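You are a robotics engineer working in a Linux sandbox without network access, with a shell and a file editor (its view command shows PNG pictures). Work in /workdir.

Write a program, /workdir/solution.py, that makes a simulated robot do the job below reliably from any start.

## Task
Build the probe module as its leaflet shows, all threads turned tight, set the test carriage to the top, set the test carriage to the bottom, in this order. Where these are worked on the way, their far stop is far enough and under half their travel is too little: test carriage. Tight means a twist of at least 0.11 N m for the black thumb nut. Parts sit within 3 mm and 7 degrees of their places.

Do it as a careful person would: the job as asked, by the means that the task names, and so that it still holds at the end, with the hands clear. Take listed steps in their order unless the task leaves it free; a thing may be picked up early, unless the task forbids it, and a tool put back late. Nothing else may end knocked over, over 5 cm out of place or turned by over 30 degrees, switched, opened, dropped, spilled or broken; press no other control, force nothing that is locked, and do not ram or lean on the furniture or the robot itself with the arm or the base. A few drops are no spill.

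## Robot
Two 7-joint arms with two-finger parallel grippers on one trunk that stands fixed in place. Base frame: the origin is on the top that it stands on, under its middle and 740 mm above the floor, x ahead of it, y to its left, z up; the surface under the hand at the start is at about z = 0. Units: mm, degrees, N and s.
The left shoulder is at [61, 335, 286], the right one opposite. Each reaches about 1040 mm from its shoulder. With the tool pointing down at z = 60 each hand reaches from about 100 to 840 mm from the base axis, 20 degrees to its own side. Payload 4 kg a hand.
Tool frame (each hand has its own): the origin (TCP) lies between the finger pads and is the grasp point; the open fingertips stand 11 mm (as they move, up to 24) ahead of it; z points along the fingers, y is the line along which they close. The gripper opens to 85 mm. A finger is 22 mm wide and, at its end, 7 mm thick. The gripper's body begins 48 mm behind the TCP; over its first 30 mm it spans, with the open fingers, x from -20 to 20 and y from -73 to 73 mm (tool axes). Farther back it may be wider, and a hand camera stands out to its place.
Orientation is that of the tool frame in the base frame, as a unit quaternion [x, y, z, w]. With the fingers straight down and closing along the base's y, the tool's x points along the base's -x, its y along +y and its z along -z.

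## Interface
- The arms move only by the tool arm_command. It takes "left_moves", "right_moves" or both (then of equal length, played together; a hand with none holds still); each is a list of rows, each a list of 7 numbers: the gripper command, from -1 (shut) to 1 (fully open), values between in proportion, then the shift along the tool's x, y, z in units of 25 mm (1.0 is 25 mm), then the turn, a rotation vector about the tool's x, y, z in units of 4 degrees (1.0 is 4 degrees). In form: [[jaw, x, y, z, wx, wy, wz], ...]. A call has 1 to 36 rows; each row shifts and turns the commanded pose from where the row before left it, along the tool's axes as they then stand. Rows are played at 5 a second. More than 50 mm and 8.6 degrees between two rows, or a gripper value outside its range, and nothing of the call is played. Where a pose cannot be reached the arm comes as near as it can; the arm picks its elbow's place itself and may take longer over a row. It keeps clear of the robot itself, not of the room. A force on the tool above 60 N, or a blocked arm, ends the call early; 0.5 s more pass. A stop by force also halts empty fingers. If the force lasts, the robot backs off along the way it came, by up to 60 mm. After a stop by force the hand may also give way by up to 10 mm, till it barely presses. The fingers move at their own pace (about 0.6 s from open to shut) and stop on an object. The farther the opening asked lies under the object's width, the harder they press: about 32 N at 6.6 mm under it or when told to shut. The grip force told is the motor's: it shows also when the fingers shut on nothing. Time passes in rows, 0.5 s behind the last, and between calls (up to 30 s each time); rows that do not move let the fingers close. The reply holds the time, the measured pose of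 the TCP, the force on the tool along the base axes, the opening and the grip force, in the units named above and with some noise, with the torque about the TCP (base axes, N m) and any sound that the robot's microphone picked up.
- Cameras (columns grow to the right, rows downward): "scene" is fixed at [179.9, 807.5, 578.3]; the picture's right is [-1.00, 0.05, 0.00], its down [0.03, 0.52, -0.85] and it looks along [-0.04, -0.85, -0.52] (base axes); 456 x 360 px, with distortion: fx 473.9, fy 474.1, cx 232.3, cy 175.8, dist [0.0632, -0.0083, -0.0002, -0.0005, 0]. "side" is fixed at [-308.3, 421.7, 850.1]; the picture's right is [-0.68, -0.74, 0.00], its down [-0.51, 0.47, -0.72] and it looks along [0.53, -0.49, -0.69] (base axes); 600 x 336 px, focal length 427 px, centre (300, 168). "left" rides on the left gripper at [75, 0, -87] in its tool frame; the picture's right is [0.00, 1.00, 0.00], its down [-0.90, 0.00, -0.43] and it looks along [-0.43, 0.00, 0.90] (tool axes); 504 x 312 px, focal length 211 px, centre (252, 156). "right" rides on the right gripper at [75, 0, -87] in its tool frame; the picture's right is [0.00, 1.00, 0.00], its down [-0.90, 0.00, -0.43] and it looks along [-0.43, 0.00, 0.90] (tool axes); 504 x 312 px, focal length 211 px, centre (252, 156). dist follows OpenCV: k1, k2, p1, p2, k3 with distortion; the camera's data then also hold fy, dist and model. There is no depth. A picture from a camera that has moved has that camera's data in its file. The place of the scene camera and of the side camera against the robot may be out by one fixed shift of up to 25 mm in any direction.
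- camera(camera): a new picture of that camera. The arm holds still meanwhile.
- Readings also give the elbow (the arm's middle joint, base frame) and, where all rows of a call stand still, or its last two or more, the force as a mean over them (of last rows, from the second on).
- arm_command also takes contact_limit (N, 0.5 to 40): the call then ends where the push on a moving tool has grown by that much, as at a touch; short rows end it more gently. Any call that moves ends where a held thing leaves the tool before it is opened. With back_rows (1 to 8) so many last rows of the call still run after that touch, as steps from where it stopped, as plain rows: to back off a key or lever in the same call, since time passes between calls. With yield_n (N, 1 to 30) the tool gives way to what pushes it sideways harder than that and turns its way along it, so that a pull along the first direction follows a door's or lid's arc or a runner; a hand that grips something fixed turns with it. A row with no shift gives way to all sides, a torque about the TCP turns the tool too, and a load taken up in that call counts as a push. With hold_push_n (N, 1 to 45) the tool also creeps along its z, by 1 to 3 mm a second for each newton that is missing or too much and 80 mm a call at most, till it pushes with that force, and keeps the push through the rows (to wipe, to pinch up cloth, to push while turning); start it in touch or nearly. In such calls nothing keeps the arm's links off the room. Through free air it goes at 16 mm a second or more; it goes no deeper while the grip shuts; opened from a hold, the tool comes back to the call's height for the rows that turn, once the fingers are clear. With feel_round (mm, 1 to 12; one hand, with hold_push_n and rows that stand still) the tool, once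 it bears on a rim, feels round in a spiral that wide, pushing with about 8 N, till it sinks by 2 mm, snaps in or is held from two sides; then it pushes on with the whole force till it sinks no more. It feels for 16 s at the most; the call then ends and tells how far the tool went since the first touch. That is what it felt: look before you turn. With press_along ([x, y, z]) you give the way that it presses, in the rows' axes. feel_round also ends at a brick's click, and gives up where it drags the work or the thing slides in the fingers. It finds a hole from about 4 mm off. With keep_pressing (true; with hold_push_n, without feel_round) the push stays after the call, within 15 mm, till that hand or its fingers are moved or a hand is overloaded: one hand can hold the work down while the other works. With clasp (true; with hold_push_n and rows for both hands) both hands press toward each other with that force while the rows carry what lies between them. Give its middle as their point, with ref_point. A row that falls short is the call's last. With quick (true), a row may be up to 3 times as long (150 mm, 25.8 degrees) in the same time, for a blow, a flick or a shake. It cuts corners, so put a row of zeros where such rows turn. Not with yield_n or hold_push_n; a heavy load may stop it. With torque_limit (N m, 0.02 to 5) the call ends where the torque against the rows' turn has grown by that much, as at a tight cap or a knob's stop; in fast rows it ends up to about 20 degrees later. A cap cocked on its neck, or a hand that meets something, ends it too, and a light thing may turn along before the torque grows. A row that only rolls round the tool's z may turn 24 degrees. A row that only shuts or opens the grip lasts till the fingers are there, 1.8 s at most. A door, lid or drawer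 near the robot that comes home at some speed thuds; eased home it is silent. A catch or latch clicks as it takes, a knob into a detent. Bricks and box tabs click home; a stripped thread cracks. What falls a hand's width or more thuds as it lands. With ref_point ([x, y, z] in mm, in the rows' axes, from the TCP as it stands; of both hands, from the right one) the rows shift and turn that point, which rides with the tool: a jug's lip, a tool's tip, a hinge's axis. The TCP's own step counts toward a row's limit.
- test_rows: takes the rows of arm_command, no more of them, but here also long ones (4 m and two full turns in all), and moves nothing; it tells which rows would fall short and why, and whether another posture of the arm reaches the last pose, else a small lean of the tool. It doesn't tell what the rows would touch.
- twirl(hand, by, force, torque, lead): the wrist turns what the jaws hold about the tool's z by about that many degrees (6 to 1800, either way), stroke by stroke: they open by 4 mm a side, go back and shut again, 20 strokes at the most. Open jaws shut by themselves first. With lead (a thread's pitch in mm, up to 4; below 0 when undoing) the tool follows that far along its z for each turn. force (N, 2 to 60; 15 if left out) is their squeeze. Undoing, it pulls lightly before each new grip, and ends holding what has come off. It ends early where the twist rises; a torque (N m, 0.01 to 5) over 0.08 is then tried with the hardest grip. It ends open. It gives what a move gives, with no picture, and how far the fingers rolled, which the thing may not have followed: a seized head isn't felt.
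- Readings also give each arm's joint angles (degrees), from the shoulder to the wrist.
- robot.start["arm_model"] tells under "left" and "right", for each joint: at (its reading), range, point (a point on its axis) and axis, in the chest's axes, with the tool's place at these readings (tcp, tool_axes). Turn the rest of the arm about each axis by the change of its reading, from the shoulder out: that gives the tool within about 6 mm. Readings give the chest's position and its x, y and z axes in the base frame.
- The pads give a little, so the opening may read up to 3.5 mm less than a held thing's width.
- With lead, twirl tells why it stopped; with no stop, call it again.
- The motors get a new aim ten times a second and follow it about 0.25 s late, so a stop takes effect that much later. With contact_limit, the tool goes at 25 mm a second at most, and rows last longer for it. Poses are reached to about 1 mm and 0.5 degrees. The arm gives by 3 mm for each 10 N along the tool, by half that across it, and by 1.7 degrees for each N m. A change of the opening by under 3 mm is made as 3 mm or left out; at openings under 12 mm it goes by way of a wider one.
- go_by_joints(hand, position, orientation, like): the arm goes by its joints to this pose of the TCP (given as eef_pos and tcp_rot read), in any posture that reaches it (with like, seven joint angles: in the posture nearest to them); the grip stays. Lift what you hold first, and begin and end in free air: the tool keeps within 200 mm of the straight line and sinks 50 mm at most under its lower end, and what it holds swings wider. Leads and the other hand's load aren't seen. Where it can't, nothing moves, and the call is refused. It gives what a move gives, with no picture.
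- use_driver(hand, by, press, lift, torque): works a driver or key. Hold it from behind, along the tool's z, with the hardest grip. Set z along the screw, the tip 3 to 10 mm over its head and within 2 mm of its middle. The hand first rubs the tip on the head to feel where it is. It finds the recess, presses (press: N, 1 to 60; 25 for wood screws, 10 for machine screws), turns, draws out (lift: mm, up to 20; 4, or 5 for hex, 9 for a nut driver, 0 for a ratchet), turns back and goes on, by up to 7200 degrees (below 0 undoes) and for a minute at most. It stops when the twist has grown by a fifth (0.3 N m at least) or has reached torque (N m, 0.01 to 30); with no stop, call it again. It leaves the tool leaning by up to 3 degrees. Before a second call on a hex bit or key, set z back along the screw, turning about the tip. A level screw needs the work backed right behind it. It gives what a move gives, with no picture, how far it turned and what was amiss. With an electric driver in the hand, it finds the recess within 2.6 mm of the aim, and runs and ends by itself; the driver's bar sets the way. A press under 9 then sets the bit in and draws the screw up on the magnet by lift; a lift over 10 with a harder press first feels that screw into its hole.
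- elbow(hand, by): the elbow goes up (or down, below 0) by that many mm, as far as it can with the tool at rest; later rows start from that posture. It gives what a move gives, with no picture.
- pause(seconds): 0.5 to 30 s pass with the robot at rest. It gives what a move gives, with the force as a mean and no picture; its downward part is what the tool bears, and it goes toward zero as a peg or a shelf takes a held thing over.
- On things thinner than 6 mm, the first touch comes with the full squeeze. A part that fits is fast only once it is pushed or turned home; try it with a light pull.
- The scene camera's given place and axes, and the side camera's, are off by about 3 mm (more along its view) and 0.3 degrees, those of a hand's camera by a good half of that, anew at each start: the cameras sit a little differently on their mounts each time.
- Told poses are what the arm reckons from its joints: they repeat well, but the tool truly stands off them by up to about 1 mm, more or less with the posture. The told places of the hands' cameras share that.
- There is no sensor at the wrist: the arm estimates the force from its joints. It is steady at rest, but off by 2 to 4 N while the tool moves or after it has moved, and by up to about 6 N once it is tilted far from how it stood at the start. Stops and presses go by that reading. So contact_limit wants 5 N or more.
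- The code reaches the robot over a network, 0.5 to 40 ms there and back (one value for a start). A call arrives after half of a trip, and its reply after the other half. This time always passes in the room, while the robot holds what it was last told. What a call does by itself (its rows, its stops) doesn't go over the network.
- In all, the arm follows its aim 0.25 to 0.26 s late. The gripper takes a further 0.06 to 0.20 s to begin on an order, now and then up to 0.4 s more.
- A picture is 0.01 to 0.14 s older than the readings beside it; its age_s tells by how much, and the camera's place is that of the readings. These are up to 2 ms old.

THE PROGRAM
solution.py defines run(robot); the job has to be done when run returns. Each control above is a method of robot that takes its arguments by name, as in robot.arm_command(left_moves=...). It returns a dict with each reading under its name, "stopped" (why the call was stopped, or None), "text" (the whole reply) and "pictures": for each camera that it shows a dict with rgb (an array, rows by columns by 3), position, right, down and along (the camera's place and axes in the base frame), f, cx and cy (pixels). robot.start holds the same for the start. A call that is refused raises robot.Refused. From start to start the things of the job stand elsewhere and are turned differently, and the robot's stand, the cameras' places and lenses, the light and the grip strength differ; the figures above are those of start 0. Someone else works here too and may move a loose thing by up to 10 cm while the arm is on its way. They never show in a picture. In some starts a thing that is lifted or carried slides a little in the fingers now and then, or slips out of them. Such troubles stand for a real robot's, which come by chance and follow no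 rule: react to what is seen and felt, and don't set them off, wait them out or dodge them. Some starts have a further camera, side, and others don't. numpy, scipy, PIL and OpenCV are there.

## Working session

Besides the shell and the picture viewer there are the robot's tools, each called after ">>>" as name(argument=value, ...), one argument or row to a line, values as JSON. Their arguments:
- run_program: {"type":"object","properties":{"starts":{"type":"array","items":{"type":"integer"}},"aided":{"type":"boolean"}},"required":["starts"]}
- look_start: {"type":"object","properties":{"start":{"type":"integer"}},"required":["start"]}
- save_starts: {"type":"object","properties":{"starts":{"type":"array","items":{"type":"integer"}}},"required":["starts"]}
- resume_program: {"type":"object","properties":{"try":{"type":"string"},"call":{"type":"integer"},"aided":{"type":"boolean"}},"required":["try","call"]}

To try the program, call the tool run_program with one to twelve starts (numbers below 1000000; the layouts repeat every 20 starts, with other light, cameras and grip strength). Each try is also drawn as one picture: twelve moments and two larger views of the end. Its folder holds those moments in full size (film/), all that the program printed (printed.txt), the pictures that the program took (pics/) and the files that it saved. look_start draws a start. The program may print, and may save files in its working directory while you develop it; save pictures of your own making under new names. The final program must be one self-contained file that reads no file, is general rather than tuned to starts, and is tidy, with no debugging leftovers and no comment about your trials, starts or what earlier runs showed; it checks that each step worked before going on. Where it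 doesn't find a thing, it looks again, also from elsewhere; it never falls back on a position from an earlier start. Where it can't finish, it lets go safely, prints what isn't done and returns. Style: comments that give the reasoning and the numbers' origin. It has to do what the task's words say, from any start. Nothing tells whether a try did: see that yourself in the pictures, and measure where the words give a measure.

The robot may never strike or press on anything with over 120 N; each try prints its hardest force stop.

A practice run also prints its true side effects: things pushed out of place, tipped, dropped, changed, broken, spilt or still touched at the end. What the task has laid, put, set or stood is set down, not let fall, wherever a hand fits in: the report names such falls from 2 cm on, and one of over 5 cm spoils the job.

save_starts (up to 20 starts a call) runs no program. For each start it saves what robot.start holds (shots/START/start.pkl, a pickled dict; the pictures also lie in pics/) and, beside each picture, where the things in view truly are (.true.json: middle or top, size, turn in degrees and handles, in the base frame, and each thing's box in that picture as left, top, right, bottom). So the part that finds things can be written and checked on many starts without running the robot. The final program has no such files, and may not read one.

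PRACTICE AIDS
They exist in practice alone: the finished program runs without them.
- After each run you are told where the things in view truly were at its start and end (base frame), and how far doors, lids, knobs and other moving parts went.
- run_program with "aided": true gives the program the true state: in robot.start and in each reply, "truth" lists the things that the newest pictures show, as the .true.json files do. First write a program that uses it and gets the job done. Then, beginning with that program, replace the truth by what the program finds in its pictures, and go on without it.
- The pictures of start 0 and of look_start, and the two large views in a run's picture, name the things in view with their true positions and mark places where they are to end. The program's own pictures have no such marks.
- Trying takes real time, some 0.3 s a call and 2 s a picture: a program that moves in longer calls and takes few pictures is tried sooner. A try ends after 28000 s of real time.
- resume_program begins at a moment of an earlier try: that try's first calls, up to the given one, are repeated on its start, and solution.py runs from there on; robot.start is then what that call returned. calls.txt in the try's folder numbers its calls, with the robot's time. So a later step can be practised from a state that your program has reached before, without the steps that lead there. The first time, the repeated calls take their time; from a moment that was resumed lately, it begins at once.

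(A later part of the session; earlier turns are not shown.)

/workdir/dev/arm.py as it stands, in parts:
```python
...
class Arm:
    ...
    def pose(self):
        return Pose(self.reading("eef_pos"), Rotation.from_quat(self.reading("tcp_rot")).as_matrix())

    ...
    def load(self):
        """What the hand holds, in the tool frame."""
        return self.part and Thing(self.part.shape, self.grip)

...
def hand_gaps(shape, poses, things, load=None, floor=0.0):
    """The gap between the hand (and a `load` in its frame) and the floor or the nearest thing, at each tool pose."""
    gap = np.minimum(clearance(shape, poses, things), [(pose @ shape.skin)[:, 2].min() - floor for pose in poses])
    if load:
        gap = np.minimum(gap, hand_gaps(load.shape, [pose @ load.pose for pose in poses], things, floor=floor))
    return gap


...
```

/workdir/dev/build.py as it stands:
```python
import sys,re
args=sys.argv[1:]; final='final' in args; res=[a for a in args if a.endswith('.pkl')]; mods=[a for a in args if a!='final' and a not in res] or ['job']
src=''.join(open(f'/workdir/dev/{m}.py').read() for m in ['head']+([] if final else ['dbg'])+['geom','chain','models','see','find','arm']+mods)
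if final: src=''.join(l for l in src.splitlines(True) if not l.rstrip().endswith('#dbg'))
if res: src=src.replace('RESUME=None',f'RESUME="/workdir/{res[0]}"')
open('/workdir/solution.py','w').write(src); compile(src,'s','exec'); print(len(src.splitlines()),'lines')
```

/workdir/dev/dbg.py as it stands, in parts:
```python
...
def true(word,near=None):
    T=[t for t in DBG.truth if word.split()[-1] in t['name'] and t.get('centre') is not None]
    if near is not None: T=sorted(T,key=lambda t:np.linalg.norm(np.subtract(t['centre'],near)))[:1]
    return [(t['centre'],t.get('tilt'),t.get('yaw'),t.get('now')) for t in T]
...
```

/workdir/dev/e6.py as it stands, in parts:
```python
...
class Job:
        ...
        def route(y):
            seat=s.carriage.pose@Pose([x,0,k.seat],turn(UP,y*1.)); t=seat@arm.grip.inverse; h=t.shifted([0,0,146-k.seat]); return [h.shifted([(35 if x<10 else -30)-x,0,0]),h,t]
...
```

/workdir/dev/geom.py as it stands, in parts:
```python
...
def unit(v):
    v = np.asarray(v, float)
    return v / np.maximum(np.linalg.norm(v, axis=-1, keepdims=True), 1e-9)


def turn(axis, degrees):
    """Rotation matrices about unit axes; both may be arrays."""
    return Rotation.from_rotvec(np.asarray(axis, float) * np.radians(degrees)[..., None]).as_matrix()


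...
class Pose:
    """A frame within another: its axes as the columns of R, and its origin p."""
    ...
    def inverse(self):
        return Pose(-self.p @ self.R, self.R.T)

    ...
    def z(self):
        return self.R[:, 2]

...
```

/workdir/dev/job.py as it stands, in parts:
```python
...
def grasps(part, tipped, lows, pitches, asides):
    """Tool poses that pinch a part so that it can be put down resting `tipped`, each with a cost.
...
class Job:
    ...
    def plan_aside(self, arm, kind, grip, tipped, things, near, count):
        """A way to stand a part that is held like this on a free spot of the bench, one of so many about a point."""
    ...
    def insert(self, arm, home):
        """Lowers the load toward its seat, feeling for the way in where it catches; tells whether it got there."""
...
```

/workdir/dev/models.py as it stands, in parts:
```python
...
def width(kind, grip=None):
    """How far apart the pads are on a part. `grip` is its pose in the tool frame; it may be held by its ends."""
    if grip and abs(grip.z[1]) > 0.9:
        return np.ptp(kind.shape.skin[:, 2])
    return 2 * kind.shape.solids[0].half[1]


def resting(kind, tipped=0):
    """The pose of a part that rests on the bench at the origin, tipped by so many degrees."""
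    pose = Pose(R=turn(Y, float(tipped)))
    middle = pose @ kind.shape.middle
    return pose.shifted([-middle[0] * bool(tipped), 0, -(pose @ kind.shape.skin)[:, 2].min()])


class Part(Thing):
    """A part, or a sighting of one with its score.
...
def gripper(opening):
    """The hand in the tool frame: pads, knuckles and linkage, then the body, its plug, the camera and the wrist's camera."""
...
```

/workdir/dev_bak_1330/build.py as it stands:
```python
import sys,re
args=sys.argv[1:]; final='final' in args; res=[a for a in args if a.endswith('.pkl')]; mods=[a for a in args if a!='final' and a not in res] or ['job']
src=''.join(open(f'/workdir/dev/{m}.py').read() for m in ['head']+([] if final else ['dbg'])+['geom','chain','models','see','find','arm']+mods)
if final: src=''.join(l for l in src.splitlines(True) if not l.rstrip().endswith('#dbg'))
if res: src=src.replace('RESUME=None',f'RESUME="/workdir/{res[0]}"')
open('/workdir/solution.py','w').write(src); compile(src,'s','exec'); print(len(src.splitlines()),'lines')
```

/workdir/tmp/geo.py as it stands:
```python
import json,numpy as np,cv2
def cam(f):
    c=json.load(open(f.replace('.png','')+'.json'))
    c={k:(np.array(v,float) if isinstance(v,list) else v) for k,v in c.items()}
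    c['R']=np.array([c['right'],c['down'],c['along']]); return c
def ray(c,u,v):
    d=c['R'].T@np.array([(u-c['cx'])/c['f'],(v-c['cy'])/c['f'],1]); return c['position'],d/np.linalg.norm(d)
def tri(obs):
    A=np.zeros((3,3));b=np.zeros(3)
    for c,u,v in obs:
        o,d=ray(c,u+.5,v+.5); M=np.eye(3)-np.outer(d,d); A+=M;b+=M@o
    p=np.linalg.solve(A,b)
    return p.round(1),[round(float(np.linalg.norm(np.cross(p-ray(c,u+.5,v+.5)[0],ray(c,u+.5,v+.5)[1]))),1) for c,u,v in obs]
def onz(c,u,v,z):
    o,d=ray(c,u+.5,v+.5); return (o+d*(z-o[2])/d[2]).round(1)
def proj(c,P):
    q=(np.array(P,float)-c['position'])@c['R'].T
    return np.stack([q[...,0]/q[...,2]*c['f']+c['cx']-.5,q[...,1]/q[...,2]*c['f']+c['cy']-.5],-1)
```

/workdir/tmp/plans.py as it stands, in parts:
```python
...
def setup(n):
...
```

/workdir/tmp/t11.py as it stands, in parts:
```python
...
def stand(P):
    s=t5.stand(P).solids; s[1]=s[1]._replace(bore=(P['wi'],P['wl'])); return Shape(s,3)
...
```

```bash
cd /workdir; cat tmp/plans.py; cat tmp/fake.py; cat dev/dbg.py; cat dev/e15.py dev/ft.py; cat tmp/cases2.py tmp/sm.sh
```

```text
# plans for every part of every layout, with the module built as far as it is at that step
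import sys,time
args=sys.argv[1:]; sys.argv=sys.argv[:1]
from fake import *
from t15 import truth
np.set_printoptions(precision=1,suppress=True,linewidth=170)
S.note=lambda *a:None
NAMES={'brass guide bush':S.BUSH,'red probe plunger':S.PLUNGER,'blue coil spring':S.SPRING,'green sensor board':S.BOARD,'small square motor':S.MOTOR,'spacer tube':S.TUBE,'white module cover':S.COVER,'yellow encoder wheel':S.WHEEL,'black thumb nut':S.NUT}
def setup(n):
    F=Fake(n); job=S.Job(F); b=job.bench; T=truth(n); get=lambda k:[t for t in T if t['name']==k]
    c=get('test carriage')[0]['centre']; b.stand=S.Pose([round((c[0]-69.7)/5)*5,c[1]+2,0]); l=get('probe module leaflet')[0]
    b.carriage=S.Thing(S.CARRIAGE,b.stand)
    b.fixed+=[S.Thing(S.COLUMN,b.stand),S.Thing(S.WALLS,b.stand),S.Thing(S.LEAFLET,S.Pose([*l['centre'][:2],0],S.turn(S.UP,l['yaw']+90.))@S.Pose([-96.5,0,0]))]
    for k,K in NAMES.items():
        for t in get(k):
            p=S.Part(K,S.Pose([*t['centre'][:2],max(0,t['foot_top_z'][0]) if t.get('tilt',0)<5 and 'foot_top_z' in t else 0],S.turn(S.UP,t['yaw']+(90. if K in(S.COVER,S.BOARD) else 0.))),.8); p.t=t
            if t.get('tilt',0)>20: p.pose=S.Pose([*t['centre'][:2],0],S.turn(S.UP,0.))@S.resting(K,K.rests[0]); print('lying',n,t)
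            b.sightings.append(p)
    B=[p for p in b.sightings if p.kind is S.BOARD][0]
    h=[t for t in T if 'holder' in t['name'] or 'rack' in t['name'] or 'tray' in t['name']]
    H=B.pose
    if h and ((H@np.array([-44.,0,0]))[:2]-h[0]['centre'][:2])@((H@np.array([-44.,0,0]))[:2]-h[0]['centre'][:2])>900: H=B.pose=H.turned(180.)
    b.sightings.append(S.Part(S.HOLDER,H,.8))
    for a in job.arms:
        p,R=a.chain.forward(S.PARKED)[:2]; F.put(a.name,S.Pose(p[0],R[0]),S.PARKED.copy()); a.aim=S.Pose(p[0],R[0])
    job.link.readings=F.r
    return F,job,b
def show(plan,tipped): return f'{plan.arm.name} yaw {plan.route[-1].yaw:.0f} lean {180-plan.route[-1].tilt:.0f} open {plan.opening} cost {plan.cost:.1f} tipped {tipped}' if plan else 'NONE'
if __name__=='__main__':
  for n in map(int,args):
    F,job,b=setup(n)
    for kind,x in S.STEPS:
        part=b.best(kind)
        if not part: print(n,kind.name,'missing'); continue
        t=time.process_time(); plan,tipped=job.plan_pick(part,x); t=time.process_time()-t
        msg=show(plan,tipped)
        if not plan or tipped is not None or plan.cost>14 or t>6:
            if not plan:
                b.move_carriage(b.carriage.pose.shifted(65*S.UP)); t2=time.process_time(); msg+=' | raised: '+show(*job.plan_pick(part,x))+' %.0fs'%(time.process_time()-t2); b.move_carriage(b.stand)
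            print(n,kind.name,(b.stand.inverse@part.middle).round(),msg,'%.0fs'%t,flush=True)
        b.sightings.remove(part); part.pose=b.stand@S.Pose([x,0,kind.seat if kind is not S.NUT else S.NUT_TIGHT]); b.seated.append(part)
# kinematic stand-in for the robot: checks planning code without the simulator
import pickle,numpy as np,sys,time,copy
from scipy.spatial.transform import Rotation
sys.path.insert(0,'/workdir'); import solution as S
VERB=len(sys.argv)>1
class Fake:
    class Refused(Exception): pass
    def __init__(s,n):
        s.start=pickle.load(open(f'/workdir/shots/{n}/start.pkl','rb')); s.r=dict(s.start); s.width=None
        s.ch={a:S.Chain(s.start['arm_model'][a],np.array(s.start['chest position'])) for a in('left','right')}
    def pose(s,a): return S.Pose(s.r[a+'_eef_pos'],Rotation.from_quat(s.r[a+'_tcp_rot']).as_matrix())
    def put(s,a,P,q):
        s.r=dict(s.r); s.r[a+'_eef_pos']=P.p; s.r[a+'_tcp_rot']=Rotation.from_matrix(P.R).as_quat(); s.r[a+'_joint angles']=q
        rg=s.ch[a].range
        if ((q<rg[:,0])|(q>rg[:,1])).any(): print('  !!! joint limit',a,q.round())
    def arm_command(s,left_moves=None,right_moves=None,**k):
        for a,rows in(('left',left_moves),('right',right_moves)):
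            if rows is None: continue
            assert 1<=len(rows)<=36
            P=s.pose(a); q=np.array(s.r[a+'_joint angles'],float)
            for r in rows:
                r=np.array(r); assert np.linalg.norm(r[1:4])<=2 and -1<=r[0]<=1 and (np.linalg.norm(r[4:])<=2.15 or (abs(r[6])<=6 and not r[1:6].round(6).any())),r
                P=P@S.Pose(r[1:4]*25,S.turn(r[4:],4.)); q=s.ch[a].settle(q,P.p,P.R)[0][0]
            s.put(a,P,q); s.r[a+'_gripper_width']=max((r[0]+1)*42.5,(s.width or (lambda a:15))(a) if r[0]==-1 else 0); s.r['time']+=len(rows)*.2+.5
        return s.r
    def go_by_joints(s,hand,position,orientation,like):
        if VERB: print("   joints",hand,np.round(s.r[hand+"_joint angles"]),"->",np.round(like),np.round(position))
        dq=np.abs(np.array(like)-s.r[hand+'_joint angles']).max()
        s.put(hand,S.Pose(position,Rotation.from_quat(orientation).as_matrix()),np.array(like)); s.r['time']+=dq/20+1; return s.r
    def pause(s,seconds): return s.r
    def camera(s,camera):
        p0=s.start['pictures'][camera]; T0=S.Pose(s.start[camera+'_eef_pos'],Rotation.from_quat(s.start[camera+'_tcp_rot']).as_matrix()); C=s.pose(camera)@T0.inverse@S.Arm.told(p0)
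        return {'pictures':{camera:dict(p0,position=C.p,right=C.R[:,0],down=C.R[:,1],along=C.R[:,2],rgb=np.full_like(p0['rgb'],128))}}
if __name__=='__main__':
    S.refine=lambda t,*a,**k:(t.pose,1.)
    t=time.time(); S.run(Fake(int(__import__("os").environ.get("N",0)))); print(time.time()-t)
import time as _time
np.set_printoptions(precision=2,suppress=True,linewidth=200)
class DBG: link=None; truth=[]; t0=_time.process_time(); calls=0
def note(*a):
    with open('log.txt','a') as f: print(f"[{DBG.link.readings['time'] if DBG.link else 0:6.1f} {_time.process_time()-DBG.t0:4.0f} #{DBG.calls}]",*a,file=f)
def true(word,near=None):
    T=[t for t in DBG.truth if word.split()[-1] in t['name'] and t.get('centre') is not None]
    if near is not None: T=sorted(T,key=lambda t:np.linalg.norm(np.subtract(t['centre'],near)))[:1]
    return [(t['centre'],t.get('tilt'),t.get('yaw'),t.get('now')) for t in T]
def brief(r): return ' | '.join(l for l in r['text'].splitlines() if not l.startswith(('left_','right_','chest','time','left joint','right joint')))[:260]
class Spy:
    def __init__(s,robot): s.robot=robot; s.start=robot.start; s.Refused=robot.Refused
    def __getattr__(s,name):
        def f(**k):
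            try: r=getattr(s.robot,name)(**k)
            except s.Refused as e: note('  REFUSED',name,e); raise
            DBG.calls+=1
            if DBG.calls>MAX_CALLS or DBG.calls>DBG.step+MAX_STEP: raise SystemExit('practice: too many calls')
            if name=='camera': T=r.get('truth',[]); DBG.truth=T['things'] if isinstance(T,dict) else T
            elif brief(r) not in('','taken'): note('   >',name,brief(r))
            return r
        return f
import pickle as _pickle
RESUME=None
TRACE_NUT=False; MAX_TROUBLES=3; MAX_CALLS=1200; MAX_STEP=300; DBG.troubles=0
DBG.job=None; DBG.step=1e9
def keep(name,d):
    with open(name+'.pkl','ab') as f: _pickle.dump(d,f)
def _named():
    G=globals(); N={k:v for k,v in G.items() if isinstance(v,(Shape,Kind,type)) and k not in('Rotation','cached_property')}
    N.update({k+'.shape':v.shape for k,v in G.items() if isinstance(v,Kind)}); N['link']=DBG.link; return N
def save(job):
    left=len(job.to_build); job.__dict__.pop("survey",None)
    ids={id(v):k for k,v in _named().items()}
    class P(_pickle.Pickler):
        def persistent_id(s,o): return ids.get(id(o))
    try:
        with open(f'state_{DBG.calls}.pkl','wb') as f: P(f,0).dump((job.__dict__,left,DBG.calls))
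    except Exception as e: note('nosave',e)
    note('STEP',left); DBG.step=DBG.calls
def restore(robot):
    if not RESUME: return None
    DBG.link=Link(Spy(robot)); N=_named()
    class U(_pickle.Unpickler):
        def persistent_load(s,k): return N[k]
    DBG.job,left,DBG.calls=U(open(RESUME,'rb')).load()
    return DBG.job,left

MAX_TROUBLES=99; MAX_STEP=170
def run(robot):
    import os; INJ.rnd=rnd=np.random.default_rng(int.from_bytes(os.urandom(4),'little')); case=next_case(); note('CASE',case)
    job=INJ.job=Job(robot); b=job.bench; from_truth(job,robot.start['truth'])
    for i,where in zip(case['steps'],case['drops']):
        kind,x=STEPS[i]; save(job); job.tries.clear(); INJ.where=None
        try:
            arm=quick_pick(job,kind,x) if where!='lift' else None
            INJ.where=where; INJ.v=rnd.normal(0,.3,2).tolist()
            def step():
                global arm_
                arm_=job.fetch(kind,x)
                if INJ.where: job.place(arm_,x)
            try: job.place(arm,x) if arm else step()
            except Dropped as e: job.fallen.append(e.part); job.recover()
            job.persist(step)
            job.see_load(arm_) if arm_ else None
            note('DONE',kind.name,true(kind.name,(arm_.pose@arm_.grip).p) if arm_ else 'seated')
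            if arm_: job.set_aside(arm_)
        except (Trouble,SystemExit) as e:
            note('FAILED',kind.name,e); DBG.step=DBG.calls; job.fallen.clear()
            try: job.recover()
            except Trouble as e: note('FAILED again',e); return
        if DBG.calls>case.get('calls',520): return

NAMES={'brass guide bush':BUSH,'red probe plunger':PLUNGER,'blue coil spring':SPRING,'green sensor board':BOARD,'small square motor':MOTOR,'spacer tube':TUBE,'white module cover':COVER,'yellow encoder wheel':WHEEL,'black thumb nut':NUT}
def from_truth(job,T):
    T=T['things'] if isinstance(T,dict) else T; b=job.bench; get=lambda k:[t for t in T if t['name']==k]
    c=get('test carriage')[0]['centre']; b.stand=Pose([round((c[0]-69.7)/5)*5,c[1]+2,0]); b.carriage=Thing(CARRIAGE,b.stand)
    b.fixed+=[Thing(COLUMN,b.stand),Thing(WALLS,b.stand)]+[Thing(LEAFLET,Pose([*l['centre'][:2],0],turn(UP,l['yaw']+90.))@Pose([-96.5,0,0])) for l in get('probe module leaflet')]
    for k,K in NAMES.items():
        for t in get(k):
            if t.get('tilt',0)<5: b.sightings.append(Part(K,Pose([*t['centre'][:2],max(0,t['foot_top_z'][0])],turn(UP,t['yaw']+(90. if K in(COVER,BOARD) else 0.))),.8))
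    B=[p for p in b.sightings if p.kind is BOARD]; h=get('wooden parts holder')
    if B and h:
        B=B[0]
        if np.linalg.norm((B.pose@np.array([-44.,0,0]))[:2]-h[0]['centre'][:2])>30: B.pose=B.pose.turned(180.)
        b.sightings.append(Part(HOLDER,B.pose,.8))
def quick_pick(job,kind,x):
    b=job.bench; part=b.best(kind)
    if not part: return None
    plan,tipped=job.plan_pick(part,x)
    if not plan or tipped is not None: return None
    arm=plan.arm; job.begin(plan); far,near,tool=plan.route
    arm.slide(near,back(tool,30)); arm.slide(tool,pace=(10,8)); arm.set_opening(0); b.sightings.remove(part)
    if arm.opening<width(kind)-4: arm.set_opening(plan.opening); arm.slide(far); return None
    arm.part=part; arm.grip=tool.inverse@part.pose; rise=(17 if kind is BOARD else 2)*UP
    arm.slide(tool.shifted(rise),back(tool,50).shifted(rise),pace=(8,8)); arm.slide(back(tool,120).shifted(rise)); return arm
def quick_place(job,arm,x):
    b=job.bench; kind=arm.part.kind; plan=job.plan_place(arm,kind,arm.grip,x,b.things()); job.begin(plan); _,above,home=plan.route
    arm.slide(above); ok=job.insert(arm,home); part=job.let_go(arm,plan.opening)
    part.pose=b.carriage.pose@Pose([x,0,kind.seat],(b.carriage.pose.inverse@home@arm.grip).R); b.seated.append(part)
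    arm.slide(Pose([*arm.pose.p[:2],above.p[2]],arm.aim.R),pace=(15,8))
    if kind is WHEEL: job.press_home(part,2)
    return ok
def next_case():
    import os,glob,json
    for f in sorted(glob.glob('/workdir/tmp/cases/*.json')):
        try: os.rename(f,f+'.used'); return json.load(open(f+'.used'))
        except OSError: pass
class INJ: count=None; rnd=None; where=None
_call=Arm.call
def _drop(arm,control,**k):
    if arm.part and INJ.where:
        b=INJ.job.bench; local=b.stand.inverse@(arm.pose@arm.grip).p; rows=k.get(arm.name+'_moves'); f=INJ.rnd.uniform(.25,1)
        moving=rows and any(np.abs(r[1:4]).max()>.02 for r in rows)
        here={'lift':moving and local[2]>20 and 'contact_limit' not in k,'travel':control=='go_by_joints','beside':moving and abs(local[2]-HOVER)<4 and np.abs(np.array(rows)[:,1:4].sum(0)).max()>1.5 and 'contact_limit' not in k,
              'descent':moving and 'contact_limit' in k and local[2]>HOVER-5}[INJ.where]
        if here:
            where,INJ.where=INJ.where,None; jaw=(width(arm.part.kind,arm.grip)+5)/42.5-1; key=arm.name+'_moves'
            if rows:
                rows=[list(r) for r in rows if np.abs(r[1:]).max()>0]
                if where=='descent': rows=rows[:max(1,int(len(rows)*f*.6))]
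                else: rows=[[r[0],*(np.array(r[1:])/2).tolist()] for r in rows for _ in (0,1)]; rows=rows[:max(1,round(len(rows)*f))]
                rows[-1][0]=jaw
            else:
                q=arm.joints+f*(np.array(k['like'])-arm.joints); p,R=arm.chain.forward(q)[:2]; arm.go(Pose(p[0],R[0]),q)
                rows=[[jaw if i else -1,*INJ.v,0,0,0,0] for i in range(3)]
            arm.link.call('arm_command',**{key:rows+[[jaw,0,0,0,0,0,0]]*2+[[-1,0,0,0,0,0,0]]*2})
            part,arm.part,arm.aim=arm.part,None,arm.pose; part.pose=arm.pose@arm.grip
            note('INJECT',part.kind.name,where,(b.stand.inverse@part.middle).round())
            raise Dropped(part)
    return _call(arm,control,**k)
Arm.call=_drop
_ff=Bench.find_fallen
def _kept(b,kind,views,spot):
    keep('falls',dict(kind=kind.name,at=spot,mode='',truth=[t for t in DBG.truth if kind.name.split()[-1] in t['name']],stand=b.stand.p,seated=[(p.kind.name,p.pose.p,p.pose.R) for p in b.seated],
         loose=[(p.kind.name,p.pose.p,p.pose.R) for p in b.loose if p.kind is not STRANGER],fixed=[(t.pose.p,t.pose.R) for t in b.fixed if t.shape is LEAFLET],
         views=[dict(picture={k:v.picture[k] for k in('rgb','f','cx','cy')},camera=(v.camera.p,v.camera.R),tool=(v.tool.p,v.tool.R)) for v in views]))
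    _ff(b,kind,views,spot)
Bench.find_fallen=_kept
import sys,json,os,shutil
shutil.rmtree('/workdir/tmp/cases',ignore_errors=True); os.makedirs('/workdir/tmp/cases')
W=dict(l='lift',t='travel',b='beside',d='descent',n=None)
for i,a in enumerate(sys.argv[1:]):
    a=a.split(','); json.dump(dict(steps=[int(s[:-1]) for s in a],drops=[W[s[-1]] for s in a]),open(f'/workdir/tmp/cases/{i:02d}.json','w'))
#!/bin/bash
# compact summary of a drop test
W=${W:-150} /workdir/tmp/lg.sh $1 $2 | grep -v "in hand\| ease \|\] grip \|back off\|INSPECT\|> arm_command TOUCH\| shut \|\] stand \|STEP\| insert \| press \|resync"
```

```bash
cd /workdir; python dev/build.py; cat dev/geom.py | sed -n 1,253p
```

```text
2426 lines
# ----------------------------------------------------------------------------- geometry

X, Y, UP = np.eye(3)
FINGERS_DOWN = np.diag([-1.0, 1.0, -1.0])


def unit(v):
    v = np.asarray(v, float)
    return v / np.maximum(np.linalg.norm(v, axis=-1, keepdims=True), 1e-9)


def turn(axis, degrees):
    """Rotation matrices about unit axes; both may be arrays."""
    return Rotation.from_rotvec(np.asarray(axis, float) * np.radians(degrees)[..., None]).as_matrix()


def pointing(yaw, pitch=0.0, roll=0.0):
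    """The tool's axes. At yaw 0 the fingers close along y and the camera looks toward +x; pitch tips them that way."""
    return turn(UP, yaw) @ turn(Y, -pitch) @ turn(X, roll) @ FINGERS_DOWN


def wrap(degrees, period=360.0):
    return (degrees + period / 2) % period - period / 2


def angle(a, b):
    return float(np.degrees(np.arccos(np.clip(unit(a) @ unit(b), -1, 1))))


def bearing(v):
    return float(np.degrees(np.arctan2(v[1], v[0])))


def lattice(*ticks):
    return np.stack(np.meshgrid(*ticks, indexing="ij"), -1).reshape(-1, len(ticks)).astype(float)


class Pose:
    """A frame within another: its axes as the columns of R, and its origin p."""

    def __init__(self, p=(0.0, 0.0, 0.0), R=np.eye(3)):
        self.p, self.R = np.array(p, float), np.array(R, float)

    def __matmul__(self, other):
        if isinstance(other, Pose):
            return Pose(self.R @ other.p + self.p, self.R @ other.R)
        return np.asarray(other, float) @ self.R.T + self.p

    @property
    def inverse(self):
        return Pose(-self.p @ self.R, self.R.T)

    @property
    def z(self):
        return self.R[:, 2]

    @property
    def yaw(self):
        """The heading of the y axis, which stays level when a hand is pitched or a part is laid on its side."""
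        return float(np.degrees(np.arctan2(-self.R[0, 1], self.R[1, 1])))

    @property
    def tilt(self):
        return angle(self.z, UP)

    def shifted(self, by):
        return Pose(self.p + by, self.R)

    def turned(self, degrees):
        """Turned about its own z."""
        return Pose(self.p, self.R @ turn(UP, degrees))

    def way_to(self, other, shift, degrees):
        """The poses on the straight way to another, in even steps of at most this shift and turn."""
        twist = Rotation.from_matrix(self.R.T @ other.R).as_rotvec(degrees=True)
        count = int(max(np.linalg.norm(other.p - self.p) / shift, np.linalg.norm(twist) / degrees)) + 1
        return [Pose(self.p + t * (other.p - self.p), self.R @ turn(twist, t)) for t in np.arange(1, count + 1) / count]


Solid = namedtuple("Solid", "centre half round bore paint axes")


def box(x0, x1, y0, y1, z0, z1, paint=None, well=None, axes=np.eye(3)):
    """A block; `well` is half the size (x, y) of an opening in its top."""
    low, high = np.array([x0, y0, z0], float), np.array([x1, y1, z1], float)
    return Solid(axes @ (low + high) / 2, np.abs(high - low) / 2, False, well, paint, axes)


def rod(radius, z0, z1, paint=None, at=(0.0, 0.0), bore=None, axes=np.eye(3)):
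    """A cylinder along the z of `axes`; `bore` is the radius of a hole through it."""
    centre = axes @ np.array([at[0], at[1], (z0 + z1) / 2])
    return Solid(centre, np.array([radius, radius, abs(z1 - z0) / 2]), True, bore, paint, axes)


def stroke(a, b, spacing):
    """Points along a straight edge, and its direction at each."""
    a, b = np.array(a, float), np.array(b, float)
    count = max(2, round(np.linalg.norm(b - a) / spacing))
    return a + (np.arange(count)[:, None] + 0.5) / count * (b - a), np.tile(unit(b - a), (count, 1))


def ring(radius, z, spacing, at=(0.0, 0.0)):
    """Points along a level circle, and its direction at each."""
    a = np.linspace(0, 2 * np.pi, max(10, round(2 * np.pi * radius / spacing)), endpoint=False)
    c, s = np.cos(a), np.sin(a)
    return np.stack([at[0] + radius * c, at[1] + radius * s, z + 0 * a], 1), np.stack([-s, c, 0 * a], 1)


def joined(pieces):
    return tuple(np.vstack(column) for column in zip(*pieces))


class Shape:
    """A rigid thing made of blocks and cylinders, in a frame of its own.

    Its edges are sampled every `spacing` mm, and `mesh` is the width of gaps in its walls.
    `marks` are further edges on it and `coats` further solids, which are only there to be seen.
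    """

    def __init__(self, solids, spacing=1.5, marks=(), mesh=0.0, coats=()):
        self.solids, self.spacing, self.mesh = [*solids, *coats], spacing, mesh
        self.centre = np.array([s.centre for s in self.solids])
        self.half = np.array([s.half for s in self.solids])
        self.axes = np.array([s.axes for s in self.solids])
        self.round = np.array([s.round for s in self.solids])
        self.creases = joined(self.edges(self.solids, spacing) + list(marks))
        self.skin = joined(self.edges(solids, max(spacing, 5)))[0]
        self.middle = (self.skin.min(0) + self.skin.max(0)) / 2
        self.extent = np.ptp(self.skin, axis=0) / 2 + 1
        self.radius = np.linalg.norm(self.skin - self.middle, axis=1).max()

    @cached_property
    def kernels(self):
        """A few points within each painted solid."""
        points = []
        for s in self.solids:
            if s.paint:
                counts = np.clip(np.round(np.sqrt(s.half / 2)), 1, 6)
                points.append(s.centre + lattice(*[(2 * np.arange(n) + 1) / n - 1 for n in counts]) * s.half @ s.axes.T)
        return np.vstack(points)

    def paints(self, eye):
        """Those of these points at which an eye sees a paint, each with that paint."""
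        first = [self.solids[i].paint for i in self.hit(eye, self.kernels).argmin(1)]
        return [(point, paint) for point, paint in zip(self.kernels, first) if paint]

    @staticmethod
    def edges(solids, spacing):
        found = []
        for s in solids:
            x, y, z = s.half
            if s.round:
                pieces = [ring(r, h, spacing) for r in (x, s.bore) if r for h in {-z, z}]
            else:
                loops = [(x, y, -z), (x, y, z)] + ([(*s.bore, z)] if s.bore else [])
                around = [(1, 1), (-1, 1), (-1, -1), (1, -1)]
                pieces = [stroke((i * x, j * y, -z), (i * x, j * y, z), spacing) for i, j in around]
                pieces += [stroke((i * a, j * b, h), (k * a, m * b, h), spacing)
                           for a, b, h in loops for (i, j), (k, m) in zip(around, around[1:] + around[:1])]
            found += [(p @ s.axes.T + s.centre, way @ s.axes.T) for p, way in pieces]
        return found

    def outline(self, eye):
        """The creases, and the lines along which the cylinders turn away from an eye."""
        pieces = [self.creases]
        for s in self.solids:
            if s.round and s.half[2] > 1:
                e = (eye - s.centre) @ s.axes
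                grazing = np.arccos(min(1.0, s.half[0] / max(np.hypot(e[0], e[1]), 1e-6)))
                for a in np.arctan2(e[1], e[0]) + np.array([grazing, -grazing]):
                    x, y = s.half[0] * np.cos(a), s.half[0] * np.sin(a)
                    p, way = stroke((x, y, -s.half[2]), (x, y, s.half[2]), self.spacing)
                    pieces.append((p @ s.axes.T + s.centre, way @ s.axes.T))
        return joined(pieces)

    def hit(self, eye, points, grow=-0.1):
        """How far (0 at the eye, 1 at the point) each sight line runs till it meets each solid; inf for a miss."""
        o = np.einsum("mi,mij->mj", eye - self.centre, self.axes)
        d = np.einsum("ni,mij->nmj", points - eye, self.axes, optimize=True) + 1e-9
        half = np.maximum(self.half + grow, 1e-3)
        a, b = (-half - o) / d, (half - o) / d
        enter, leave = np.minimum(a, b), np.maximum(a, b)
        if self.round.any():
            r = self.round
            dd = (d[:, r, :2] ** 2).sum(-1)
            od = (d[:, r, :2] * o[r, :2]).sum(-1)
            square = od ** 2 - dd * ((o[r, :2] ** 2).sum(-1) - half[r, 0] ** 2)
            root = np.sqrt(np.maximum(square, 0))
            enter[:, r, :2] = np.where(square > 0, (-od - root) / dd, np.inf)[..., None]
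            leave[:, r, :2] = ((-od + root) / dd)[..., None]
        enter, leave = enter.max(-1), leave.min(-1)
        return np.where((enter < leave) & (enter > 0), enter, np.inf)

    def distance(self, points, enough=1e6):
        """From each point to the nearest solid, below zero inside one; no more than `enough` is told."""
        flat = points.reshape(-1, 3).T
        near = (np.abs(flat - self.middle[:, None]) < self.extent[:, None] + enough).all(0)
        local = self.axes.transpose(2, 0, 1).reshape(-1, 3) @ flat[:, near]
        x, y, z = np.abs(local.reshape(3, len(self.solids), -1) - np.einsum("mi,mij->jm", self.centre, self.axes)[..., None])
        x[self.round], y[self.round] = np.sqrt(x[self.round] ** 2 + y[self.round] ** 2), -1e6
        x, y, z = (v - half[:, None] for v, half in zip((x, y, z), self.half.T))
        outside = np.sqrt(np.maximum(x, 0) ** 2 + np.maximum(y, 0) ** 2 + np.maximum(z, 0) ** 2)
        gap = np.full(len(near), float(enough))
        gap[near] = (outside + np.minimum(np.maximum(np.maximum(x, y), z), 0)).min(0, initial=enough)
        return gap.reshape(points.shape[:-1])


class Thing:
    """A shape and where it is believed to be; the pose is None while that is unknown."""

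    def __init__(self, shape, pose=None):
        self.shape, self.pose = shape, pose

    @property
    def middle(self):
        return self.pose @ self.shape.middle

    @property
    def foot(self):
        """The height of its lowest point."""
        return (self.pose @ self.shape.skin)[:, 2].min()

    @property
    def aloft(self):
        """Whether it has come to rest on something tall."""
        return bool(self.foot > 28)

    @property
    def leeway(self):
        """How far its height and its two tilts may be off; next to nothing while it rests on the bench."""
        return [0.01] * 3

    def distance(self, points):
        return self.shape.distance(self.pose.inverse @ points)


def clearance(shape, poses, things, enough=16.0):
    """The gap between a shape at each of some poses and the nearest thing; no more than `enough` is told."""
    if len(poses) > 40:
        return np.concatenate([clearance(shape, poses[i:i + 40], things, enough) for i in range(0, len(poses), 40)])
    p, R = np.array([pose.p for pose in poses]), np.array([pose.R for pose in poses])
    gap = np.full(len(p), enough)
    for thing in things:
        # In the shape's frame, the thing's middle tells whether it can be near at all.
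        middles = ((thing.middle - p)[:, None] @ R)[:, 0]
        near = shape.distance(middles) < thing.shape.radius + enough
        if near.any():
            # Two solids come nearest on an edge of one or the other, so each one's edges are tried against the other.
            shift, spin = ((p[near] - thing.pose.p) @ thing.pose.R)[:, None], thing.pose.R.T @ R[near]
            mine = thing.shape.distance(shape.skin @ spin.transpose(0, 2, 1) + shift, enough).min(1)
            theirs = shape.distance((thing.shape.skin - shift) @ spin, enough).min(1)
            gap[near] = np.minimum(gap[near], np.minimum(mine, theirs))
    return gap
```

```bash
cd /workdir/tmp; export OMP_NUM_THREADS=1 OPENBLAS_NUM_THREADS=1; cat > t97.py <<'E'
import sys
ARGS=sys.argv[1:]; sys.argv=sys.argv[:1]
from plans import *
for name in ARGS:
  K=getattr(S,name.rstrip('U')); x=[x for k,x in S.STEPS if k is K][0]
  F,job,b=setup(11); b.sightings=[p for p in b.sightings if p.kind is S.HOLDER]
  p=S.Part(K,b.stand@S.Pose([-120,-120,0],S.turn(S.UP,0.))@S.resting(K,180 if name[-1]=='U' else K.rests[0]),.5,True); b.sightings.append(p)
  print(name,p.pose.tilt,p.foot,p.aloft,p.lying)
  for tipped in (0,90):
    ways=list(S.grasps(p,tipped,[1.8,5],(0, 15, 30, 35, 45, -15, -30, -45, -55, -60, -65),(0,-6,6)))
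    print(tipped,len(ways),sorted({round(180-t.tilt) for t,c in ways}))
    things=b.things(p)
    if not ways: continue
    g=S.hand_gaps(S.gripper(round(S.width(K))+14),[t for t,c in ways],things)
    print(' gaps ok',(g>.8).sum())
    seen=set()
    for (t,c),gg in zip(ways,g):
        grip=t.inverse@p.pose; key=(*np.round(grip.p),*np.round(grip.z,1))
        if key in seen: continue
        seen.add(key)
        pl=job.plan_aside(job.arms[1],K,grip,tipped,things,p.middle,8)
        print('  lean',round(180-t.tilt),'gap',round(gg,1),'cost',round(c,1),grip.p.round(1),grip.z.round(2),pl and (round(pl.cost,1),round(180-pl.route[-1].tilt)))
E
python t97.py WHEELU BUSHU
```

```text
WHEELU 180.0 0.0 False False
0 0 []
90 0 []
BUSHU 180.0 0.0 False False
0 0 []
90 0 []
```

```bash
cd /workdir; ls runs | tail -50 | tr '\n' ' '; ls pics | head; python - <<'E'
import json
T=json.load(open('shots/0/pics/000_scene.true.json')) if True else 0
T=T['things'] if isinstance(T,dict) else T
for t in T:
    if 'board' in t['name'] or 'leaflet' in t['name'] or 'holder' in t['name']: print(t)
E
grep -n "chip\|either way\|facing" -r dev/*.py dev_bak_1330/*.py | head
```

```text
019_start19 020_start0 021_start0 021_start10 022_start0 022_start10 023_start0 023_start10 024_start0 024_start10 025_start0 025_start12 026_start21 026_start23 027_start23 027_start41 028_start25 028_start33 029_start37 029_start45 030_start42 030_start57 031_start42 031_start43 031_start44 031_start46 031_start47 031_start48 031_start49 031_start50 031_start51 031_start52 031_start53 031_start54 032_start42 032_start43 032_start51 032_start53 033_start43 034_start42 035_start24 035_start26 035_start27 035_start28 036_start24 036_start26 037_start29 037_start30 038_start30 038_start31 {'name': 'green sensor board',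 'centre': [382.0, 229.0, 20.0], 'size': [36.0, 5.0, 40.0], 'yaw': -67.0, 'tilt': 0, 'foot_top_z': [0.0, 40.0], 'box': [87, 263, 96, 290]}
{'name': 'probe module leaflet', 'centre': [584.0, -199.0, 133.0], 'size': [420.0, 193.0, 265.0], 'yaw': -89.0, 'tilt': 0, 'foot_top_z': [0.0, 265.0], 'box': [-6, 30, 99, 217]}
{'name': 'wooden parts holder', 'centre': [341.0, 212.0, 12.0], 'size': [50.0, 103.0, 24.0], 'yaw': -67.0, 'tilt': 0, 'foot_top_z': [0.0, 24.0], 'box': [85, 254, 152, 300]}
```

```bash
cd /workdir; ls -la --time-style=full-iso tmp/*.png; find . -name "*leaf*" | head; ls runs | head -30 | tr '\n' ' '; ls runs/001*/pics runs/002*/pics runs/003*/pics 2>/dev/null | head -60 | tr '\n' ' '; cat tmp/rect.py | head -30
```

```text
-rw-r--r-- 1 agent agent  619689 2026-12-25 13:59:01.290738987 +0000 tmp/a.png
-rw-r--r-- 1 agent agent 1095553 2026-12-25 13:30:10.990666006 +0000 tmp/b.png
-rw-r--r-- 1 agent agent  343949 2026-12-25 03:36:35.841163819 +0000 tmp/c.png
002_start0 003_start0 004_start0 005_start0 006_start0 008_start0 009_start0 010_start0 011_start0 012_start0 013_start0 014_start0 015_start0 016_start0 017_start0 018_start0 018_start1 018_start10 018_start11 018_start2 018_start3 018_start4 018_start5 018_start6 018_start7 018_start8 018_start9 019_start12 019_start13 019_start14 runs/002_start0/pics: 000_left.json 000_left.png 000_right.json 000_right.png 000_scene.json 000_scene.png 000_side.json 000_side.png 002_right.json 002_right.png 004_right.json 004_right.png 007_right.json 007_right.png 009_right.json 009_right.png 011_right.json 011_right.png 013_right.json 013_right.png 015_right.json 015_right.png 018_right.json 018_right.png 020_right.json 020_right.png 022_right.json 022_right.png 024_right.json 024_right.png 027_right.json 027_right.png 029_right.json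 029_right.png  runs/003_start0/pics: 000_left.json 000_left.png 000_right.json 000_right.png 000_scene.json 000_scene.png 000_side.json 000_side.png 003_left.json 003_left.png 005_left.json 005_left.png 008_left.json 008_left.png 010_left.json 010_left.png 012_left.json 012_left.png 015_left.json 015_left.png 017_left.json 017_left.png 021_left.json from geo import *
def rect(f,o,ex,ey,xr,yr,s=3):
    c=cam(f); im=cv2.imread(f+'.png'); im=(255*(im/255.)**0.6).astype(np.uint8)
    X,Y=np.meshgrid(np.arange(xr[0],xr[1],1/s),np.arange(yr[1],yr[0],-1/s))
    P=np.array(o)+X[...,None]*np.array(ex)+Y[...,None]*np.array(ey)
    uv=proj(c,P).astype(np.float32); r=cv2.remap(im,uv[...,0],uv[...,1],cv2.INTER_CUBIC)
    ov=r.copy()
    for x in range(int(np.ceil(xr[0]/20))*20,xr[1],20):
        u=int((x-xr[0])*s); cv2.line(ov,(u,0),(u,r.shape[0]),(0,0,255),1); cv2.putText(r,str(x),(u-10,12),0,.4,(0,0,200)); cv2.putText(ov,str(x),(u-10,12),0,.4,(0,0,200))
    for y in range(int(np.ceil(yr[0]/20))*20,yr[1],20):
        v=int((yr[1]-y)*s); cv2.line(ov,(0,v),(r.shape[1],v),(0,0,255),1); cv2.putText(r,str(y),(0,v),0,.4,(0,0,200));cv2.putText(ov,str(y),(0,v),0,.4,(0,0,200))
    return cv2.addWeighted(r,.7,ov,.3,0)
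```

```bash
cd /workdir; python - <<'E'
import glob,json,numpy as np,cv2
c=[]
for f in glob.glob('runs/00[2-6]_start0/pics/*_right.json'):
    j=json.load(open(f)); p=np.array(j['position']); a=np.array(j['along'])
    d=np.array([584,-199,133])-p
    if a@d/np.linalg.norm(d)>.75 and a[2]>-.75: c.append((np.linalg.norm(d),f,p.round(),a.round(2)))
c.sort(key=lambda x:x[0])
for x in c[:14]: print(x)
E
```

```text
(np.float64(146.4941637062719), 'runs/002_start0/pics/018_right.json', array([ 465., -159.,  208.]), array([ 0.81,  0.01, -0.59]))
(np.float64(148.84465055889646), 'runs/002_start0/pics/015_right.json', array([ 465., -249.,  207.]), array([ 0.81,  0.  , -0.59]))
(np.float64(163.35302262278466), 'runs/002_start0/pics/009_right.json', array([ 515., -236.,  276.]), array([ 0.81,  0.02, -0.59]))
(np.float64(163.6457454381262), 'runs/002_start0/pics/013_right.json', array([ 512., -234.,  276.]), array([ 0.81,  0.03, -0.58]))
(np.float64(163.91561853587962), 'runs/002_start0/pics/007_right.json', array([ 515., -159.,  276.]), array([ 0.81, -0.  , -0.59]))
(np.float64(164.41417213853558), 'runs/002_start0/pics/011_right.json', array([ 513., -234.,  277.]), array([ 0.81,  0.03, -0.58]))
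(np.float64(178.48139959110586), 'runs/002_start0/pics/020_right.json', array([465., -89., 208.]), array([ 0.81,  0.01, -0.59]))
(np.float64(180.1285651971946), 'runs/002_start0/pics/024_right.json', array([ 409., -159.,  148.]), array([ 0.81,  0.01, -0.59]))
(np.float64(182.50263011803418), 'runs/002_start0/pics/027_right.json', array([ 409., -249.,  148.]), array([ 0.81,  0.01, -0.59]))
(np.float64(300.95635896255794), 'runs/002_start0/pics/002_right.json', array([ 341., -198.,  311.]), array([ 0.81, -0.  , -0.59]))
```

```bash
cd /workdir; python - <<'E'
import cv2,numpy as np
ims=[cv2.resize(cv2.imread(f'runs/002_start0/pics/{n}_right.png'),None,fx=2.2,fy=2.2,interpolation=cv2.INTER_CUBIC)[:520] for n in('007','009','018')]
cv2.imwrite('tmp/a.png',np.vstack(ims))
E
```

```text
(no output)
```

View /workdir/tmp/a.png

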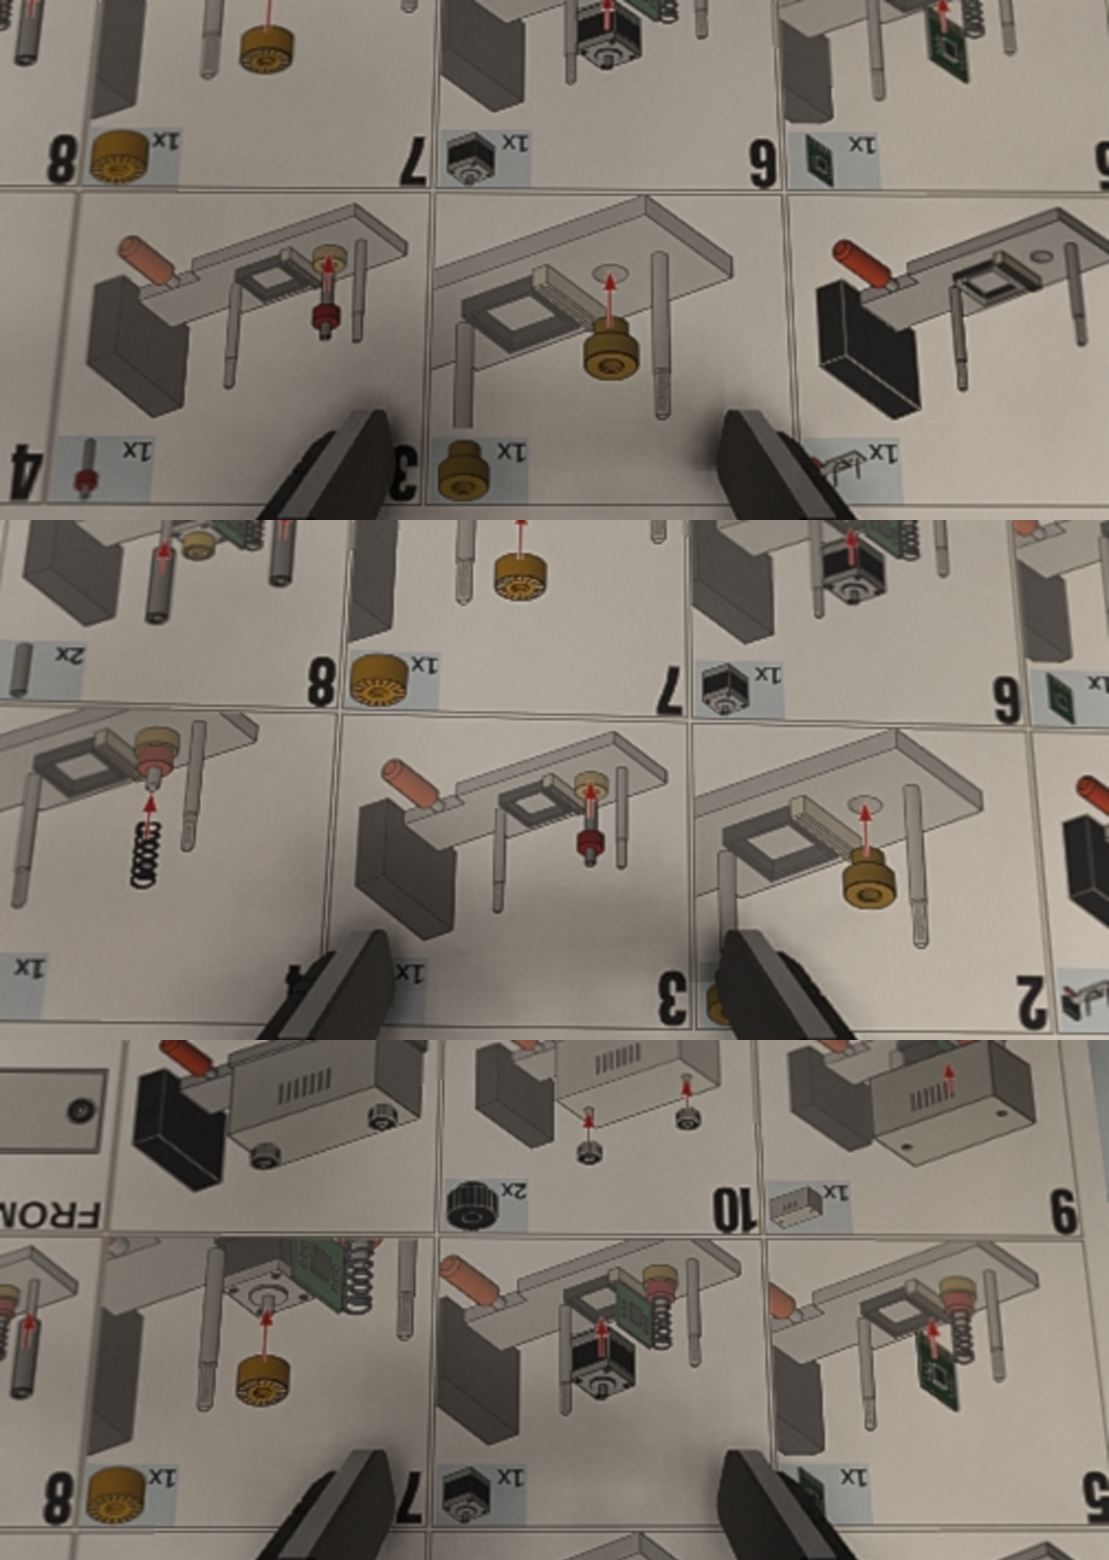

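```bash
cd /workdir; cat tmp/lib.py | head -50; python - <<'E'
import glob,json,numpy as np,cv2,sys,re
sys.path.insert(0,'.'); import solution as S
out={1:[],-1:[]}
for d in sorted(glob.glob('runs/0[12]*_start*')):
    n=int(d.split('start')[1])%20
    try: T=json.load(open(f'shots/{n}/pics/000_scene.true.json'))
    except: continue
    T=T['things'] if isinstance(T,dict) else T
    B=[t for t in T if 'sensor board' in t['name']]; H=[t for t in T if 'parts holder' in t['name']]
    if not B or not H: continue
    c=np.array(B[0]['centre']); ax=c-H[0]['centre']; ax[2]=0; ax=S.unit(ax)
    for f in sorted(glob.glob(d+'/pics/0[0-9][0-9]_[lr]*.json')):
        j=json.load(open(f)); p=np.array(j['position']); R=np.array([j['right'],j['down'],j['along']]).T; q=(c-p)@R
        if q[2]<30: continue
        u=q[:2]/q[2]*211+[252,156]; dist=np.linalg.norm(c-p); face=(p-c)@ax/dist
        if dist<220 and abs(face)>.5 and 30<u[0]<470 and 30<u[1]<200: out[int(np.sign(face))].append((dist/abs(face),f,u))
rows=[]
for s in out:
    out[s].sort(key=lambda x:x[0]); r=[]
    for _,f,u in out[s][:8]:
        im=cv2.imread(f[:-5]+'.png'); u=u.astype(int); r.append(cv2.resize((255*(im[u[1]-30:u[1]+30,u[0]-30:u[0]+30]/255.)**.6).astype(np.uint8),None,fx=3,fy=3,interpolation=cv2.INTER_CUBIC))
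    r+=[np.zeros((180,180,3),np.uint8)]*(8-len(r)); rows.append(np.hstack(r))
cv2.imwrite('tmp/a.png',np.vstack(rows))
E
```

```text
import sys,json,glob,pickle,time,os
for _m in ('head','geom','chain','models','see','find'):
    if os.path.exists(f'/workdir/dev/{_m}.py'): exec(compile(open(f'/workdir/dev/{_m}.py').read(),_m+'.py','exec'))
def note(*a): pass
np.set_printoptions(precision=2,suppress=True,linewidth=170)
_a=np.radians(25.5)
NOM=Pose([75,0,-87.3],np.array([[0,1,0],[-np.cos(_a),0,-np.sin(_a)],[-np.sin(_a),0,np.cos(_a)]]).T)
def pic(f):
    c=json.load(open(f[:-4]+'.json')); c['rgb']=cv2.imread(f)[...,::-1]; return c
def told(c): return Pose(c['position'],Rotation.from_matrix(np.array([c['right'],c['down'],c['along']]).T).as_matrix())
_mounts={}
def view(f,opening=85):
    d=os.path.dirname(f); arm='left' if 'left' in f else 'right'
    if (d,arm) not in _mounts: _mounts[d,arm]=camera_mount([pic(f'{d}/000_{arm}.png' if os.path.exists(f'{d}/000_{arm}.png') else '/workdir/shots/%s/pics/000_%s.png'%(d.split('start')[-1].split('/')[0],arm))],NOM)
    c=pic(f); tool=told(c)@NOM.inverse; v=View(c,tool@_mounts[d,arm],[Thing(gripper(opening),tool)]); v.name=f; return v
def overlay(v,things,s=2,crop=None,size=None,occl=True):
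    E=[v.outline(t,[o for o in things if o is not t] if occl else []) for t in things]
    if crop is None: M=np.array([[s,0,s/2-.5],[0,s,s/2-.5]],float); sz=(504*s,312*s)
    else:
        c=v.project(crop.middle); h=np.abs(v.project(crop.pose@crop.shape.skin)-c).max()+8; s=size/2/h; M=np.array([[s,0,size/2-s*c[0]],[0,s,size/2-s*c[1]]]); sz=(size,size)
    im=cv2.warpAffine((255*(v.rgb[...,::-1]/255.)**.75).astype(np.uint8),M,sz,flags=cv2.INTER_CUBIC)
    for e in E:
        if not len(e.points): continue
        a=v.agreement(e,np.zeros((1,3)))[0]
        for p,w in zip(e.pixels,a): cv2.circle(im,tuple((M[:,:2]@p+M[:,2]).round().astype(int).tolist()),1,(0,220,0) if w>.4 else (0,0,255),-1)
    return im
def sheet(ims,cols,out='/workdir/tmp/a.png'):
    ims=list(ims)
    while len(ims)%cols: ims.append(0*ims[0])
    cv2.imwrite(out,np.vstack([np.hstack(ims[i:i+cols]) for i in range(0,len(ims),cols)]))
from t15 import truth
NAMES={'brass guide bush':BUSH,'red probe plunger':PLUNGER,'blue coil spring':SPRING,'green sensor board':BOARD,'small square motor':MOTOR,'spacer tube':TUBE,'white module cover':COVER,'yellow encoder wheel':WHEEL,'black thumb nut':NUT}
def world(n):
    T=truth(n); get=lambda k:[t for t in T if t['name']==k]
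    c=get('test carriage')[0]['centre']; S=Pose([round((c[0]-69.7)/5)*5,c[1]+2,0]); l=get('probe module leaflet')[0]
    W=dict(S=S,leaflet=Pose([*l['centre'][:2],0],turn(UP,l['yaw']+90.))@Pose([-96.5,0,0]),parts=[])
    for k,K in NAMES.items():
        for t in get(k):
            p=Part(K,Pose([*t['centre'][:2],max(0,t['foot_top_z'][0]) if t.get('tilt',0)<5 and 'foot_top_z' in t else 0],turn(UP,t['yaw']+(90. if K in(COVER,BOARD) else 0.)))); p.t=t; W['parts'].append(p)
    W['holder']=[p for p in W['parts'] if p.kind is BOARD][0].pose
    W['fixed']=[Thing(CARRIAGE,S),Thing(COLUMN,S),Thing(MAST,Pose()),Thing(LEAFLET,W['leaflet']),Thing(HOLDER.shape,W['holder'])]+[Thing(ARM_FOOT,Pose([61,y,286])) for y in(335,-335)]
    return W
def survey(n):
    d=glob.glob(f'/workdir/runs/01[89]_start{n}/pics')[0]
    return [view(f) for f in sorted(glob.glob(d+'/*t.png'))]
def shots(run):
    """call number -> picture file"""
    d=glob.glob(f'/workdir/runs/{run:03d}_*')[0] if isinstance(run,int) else f'/workdir/runs/{run}'
    calls=[int(l.split()[0]) for l in open(d+'/calls.txt') if l.split()[-1]=='camera']
    P=[f for f in sorted(glob.glob(d+'/pics/*t.png'),key=lambda f:int(os.path.basename(f).split('_')[0])) if not os.path.basename(f).startswith('000')]
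```

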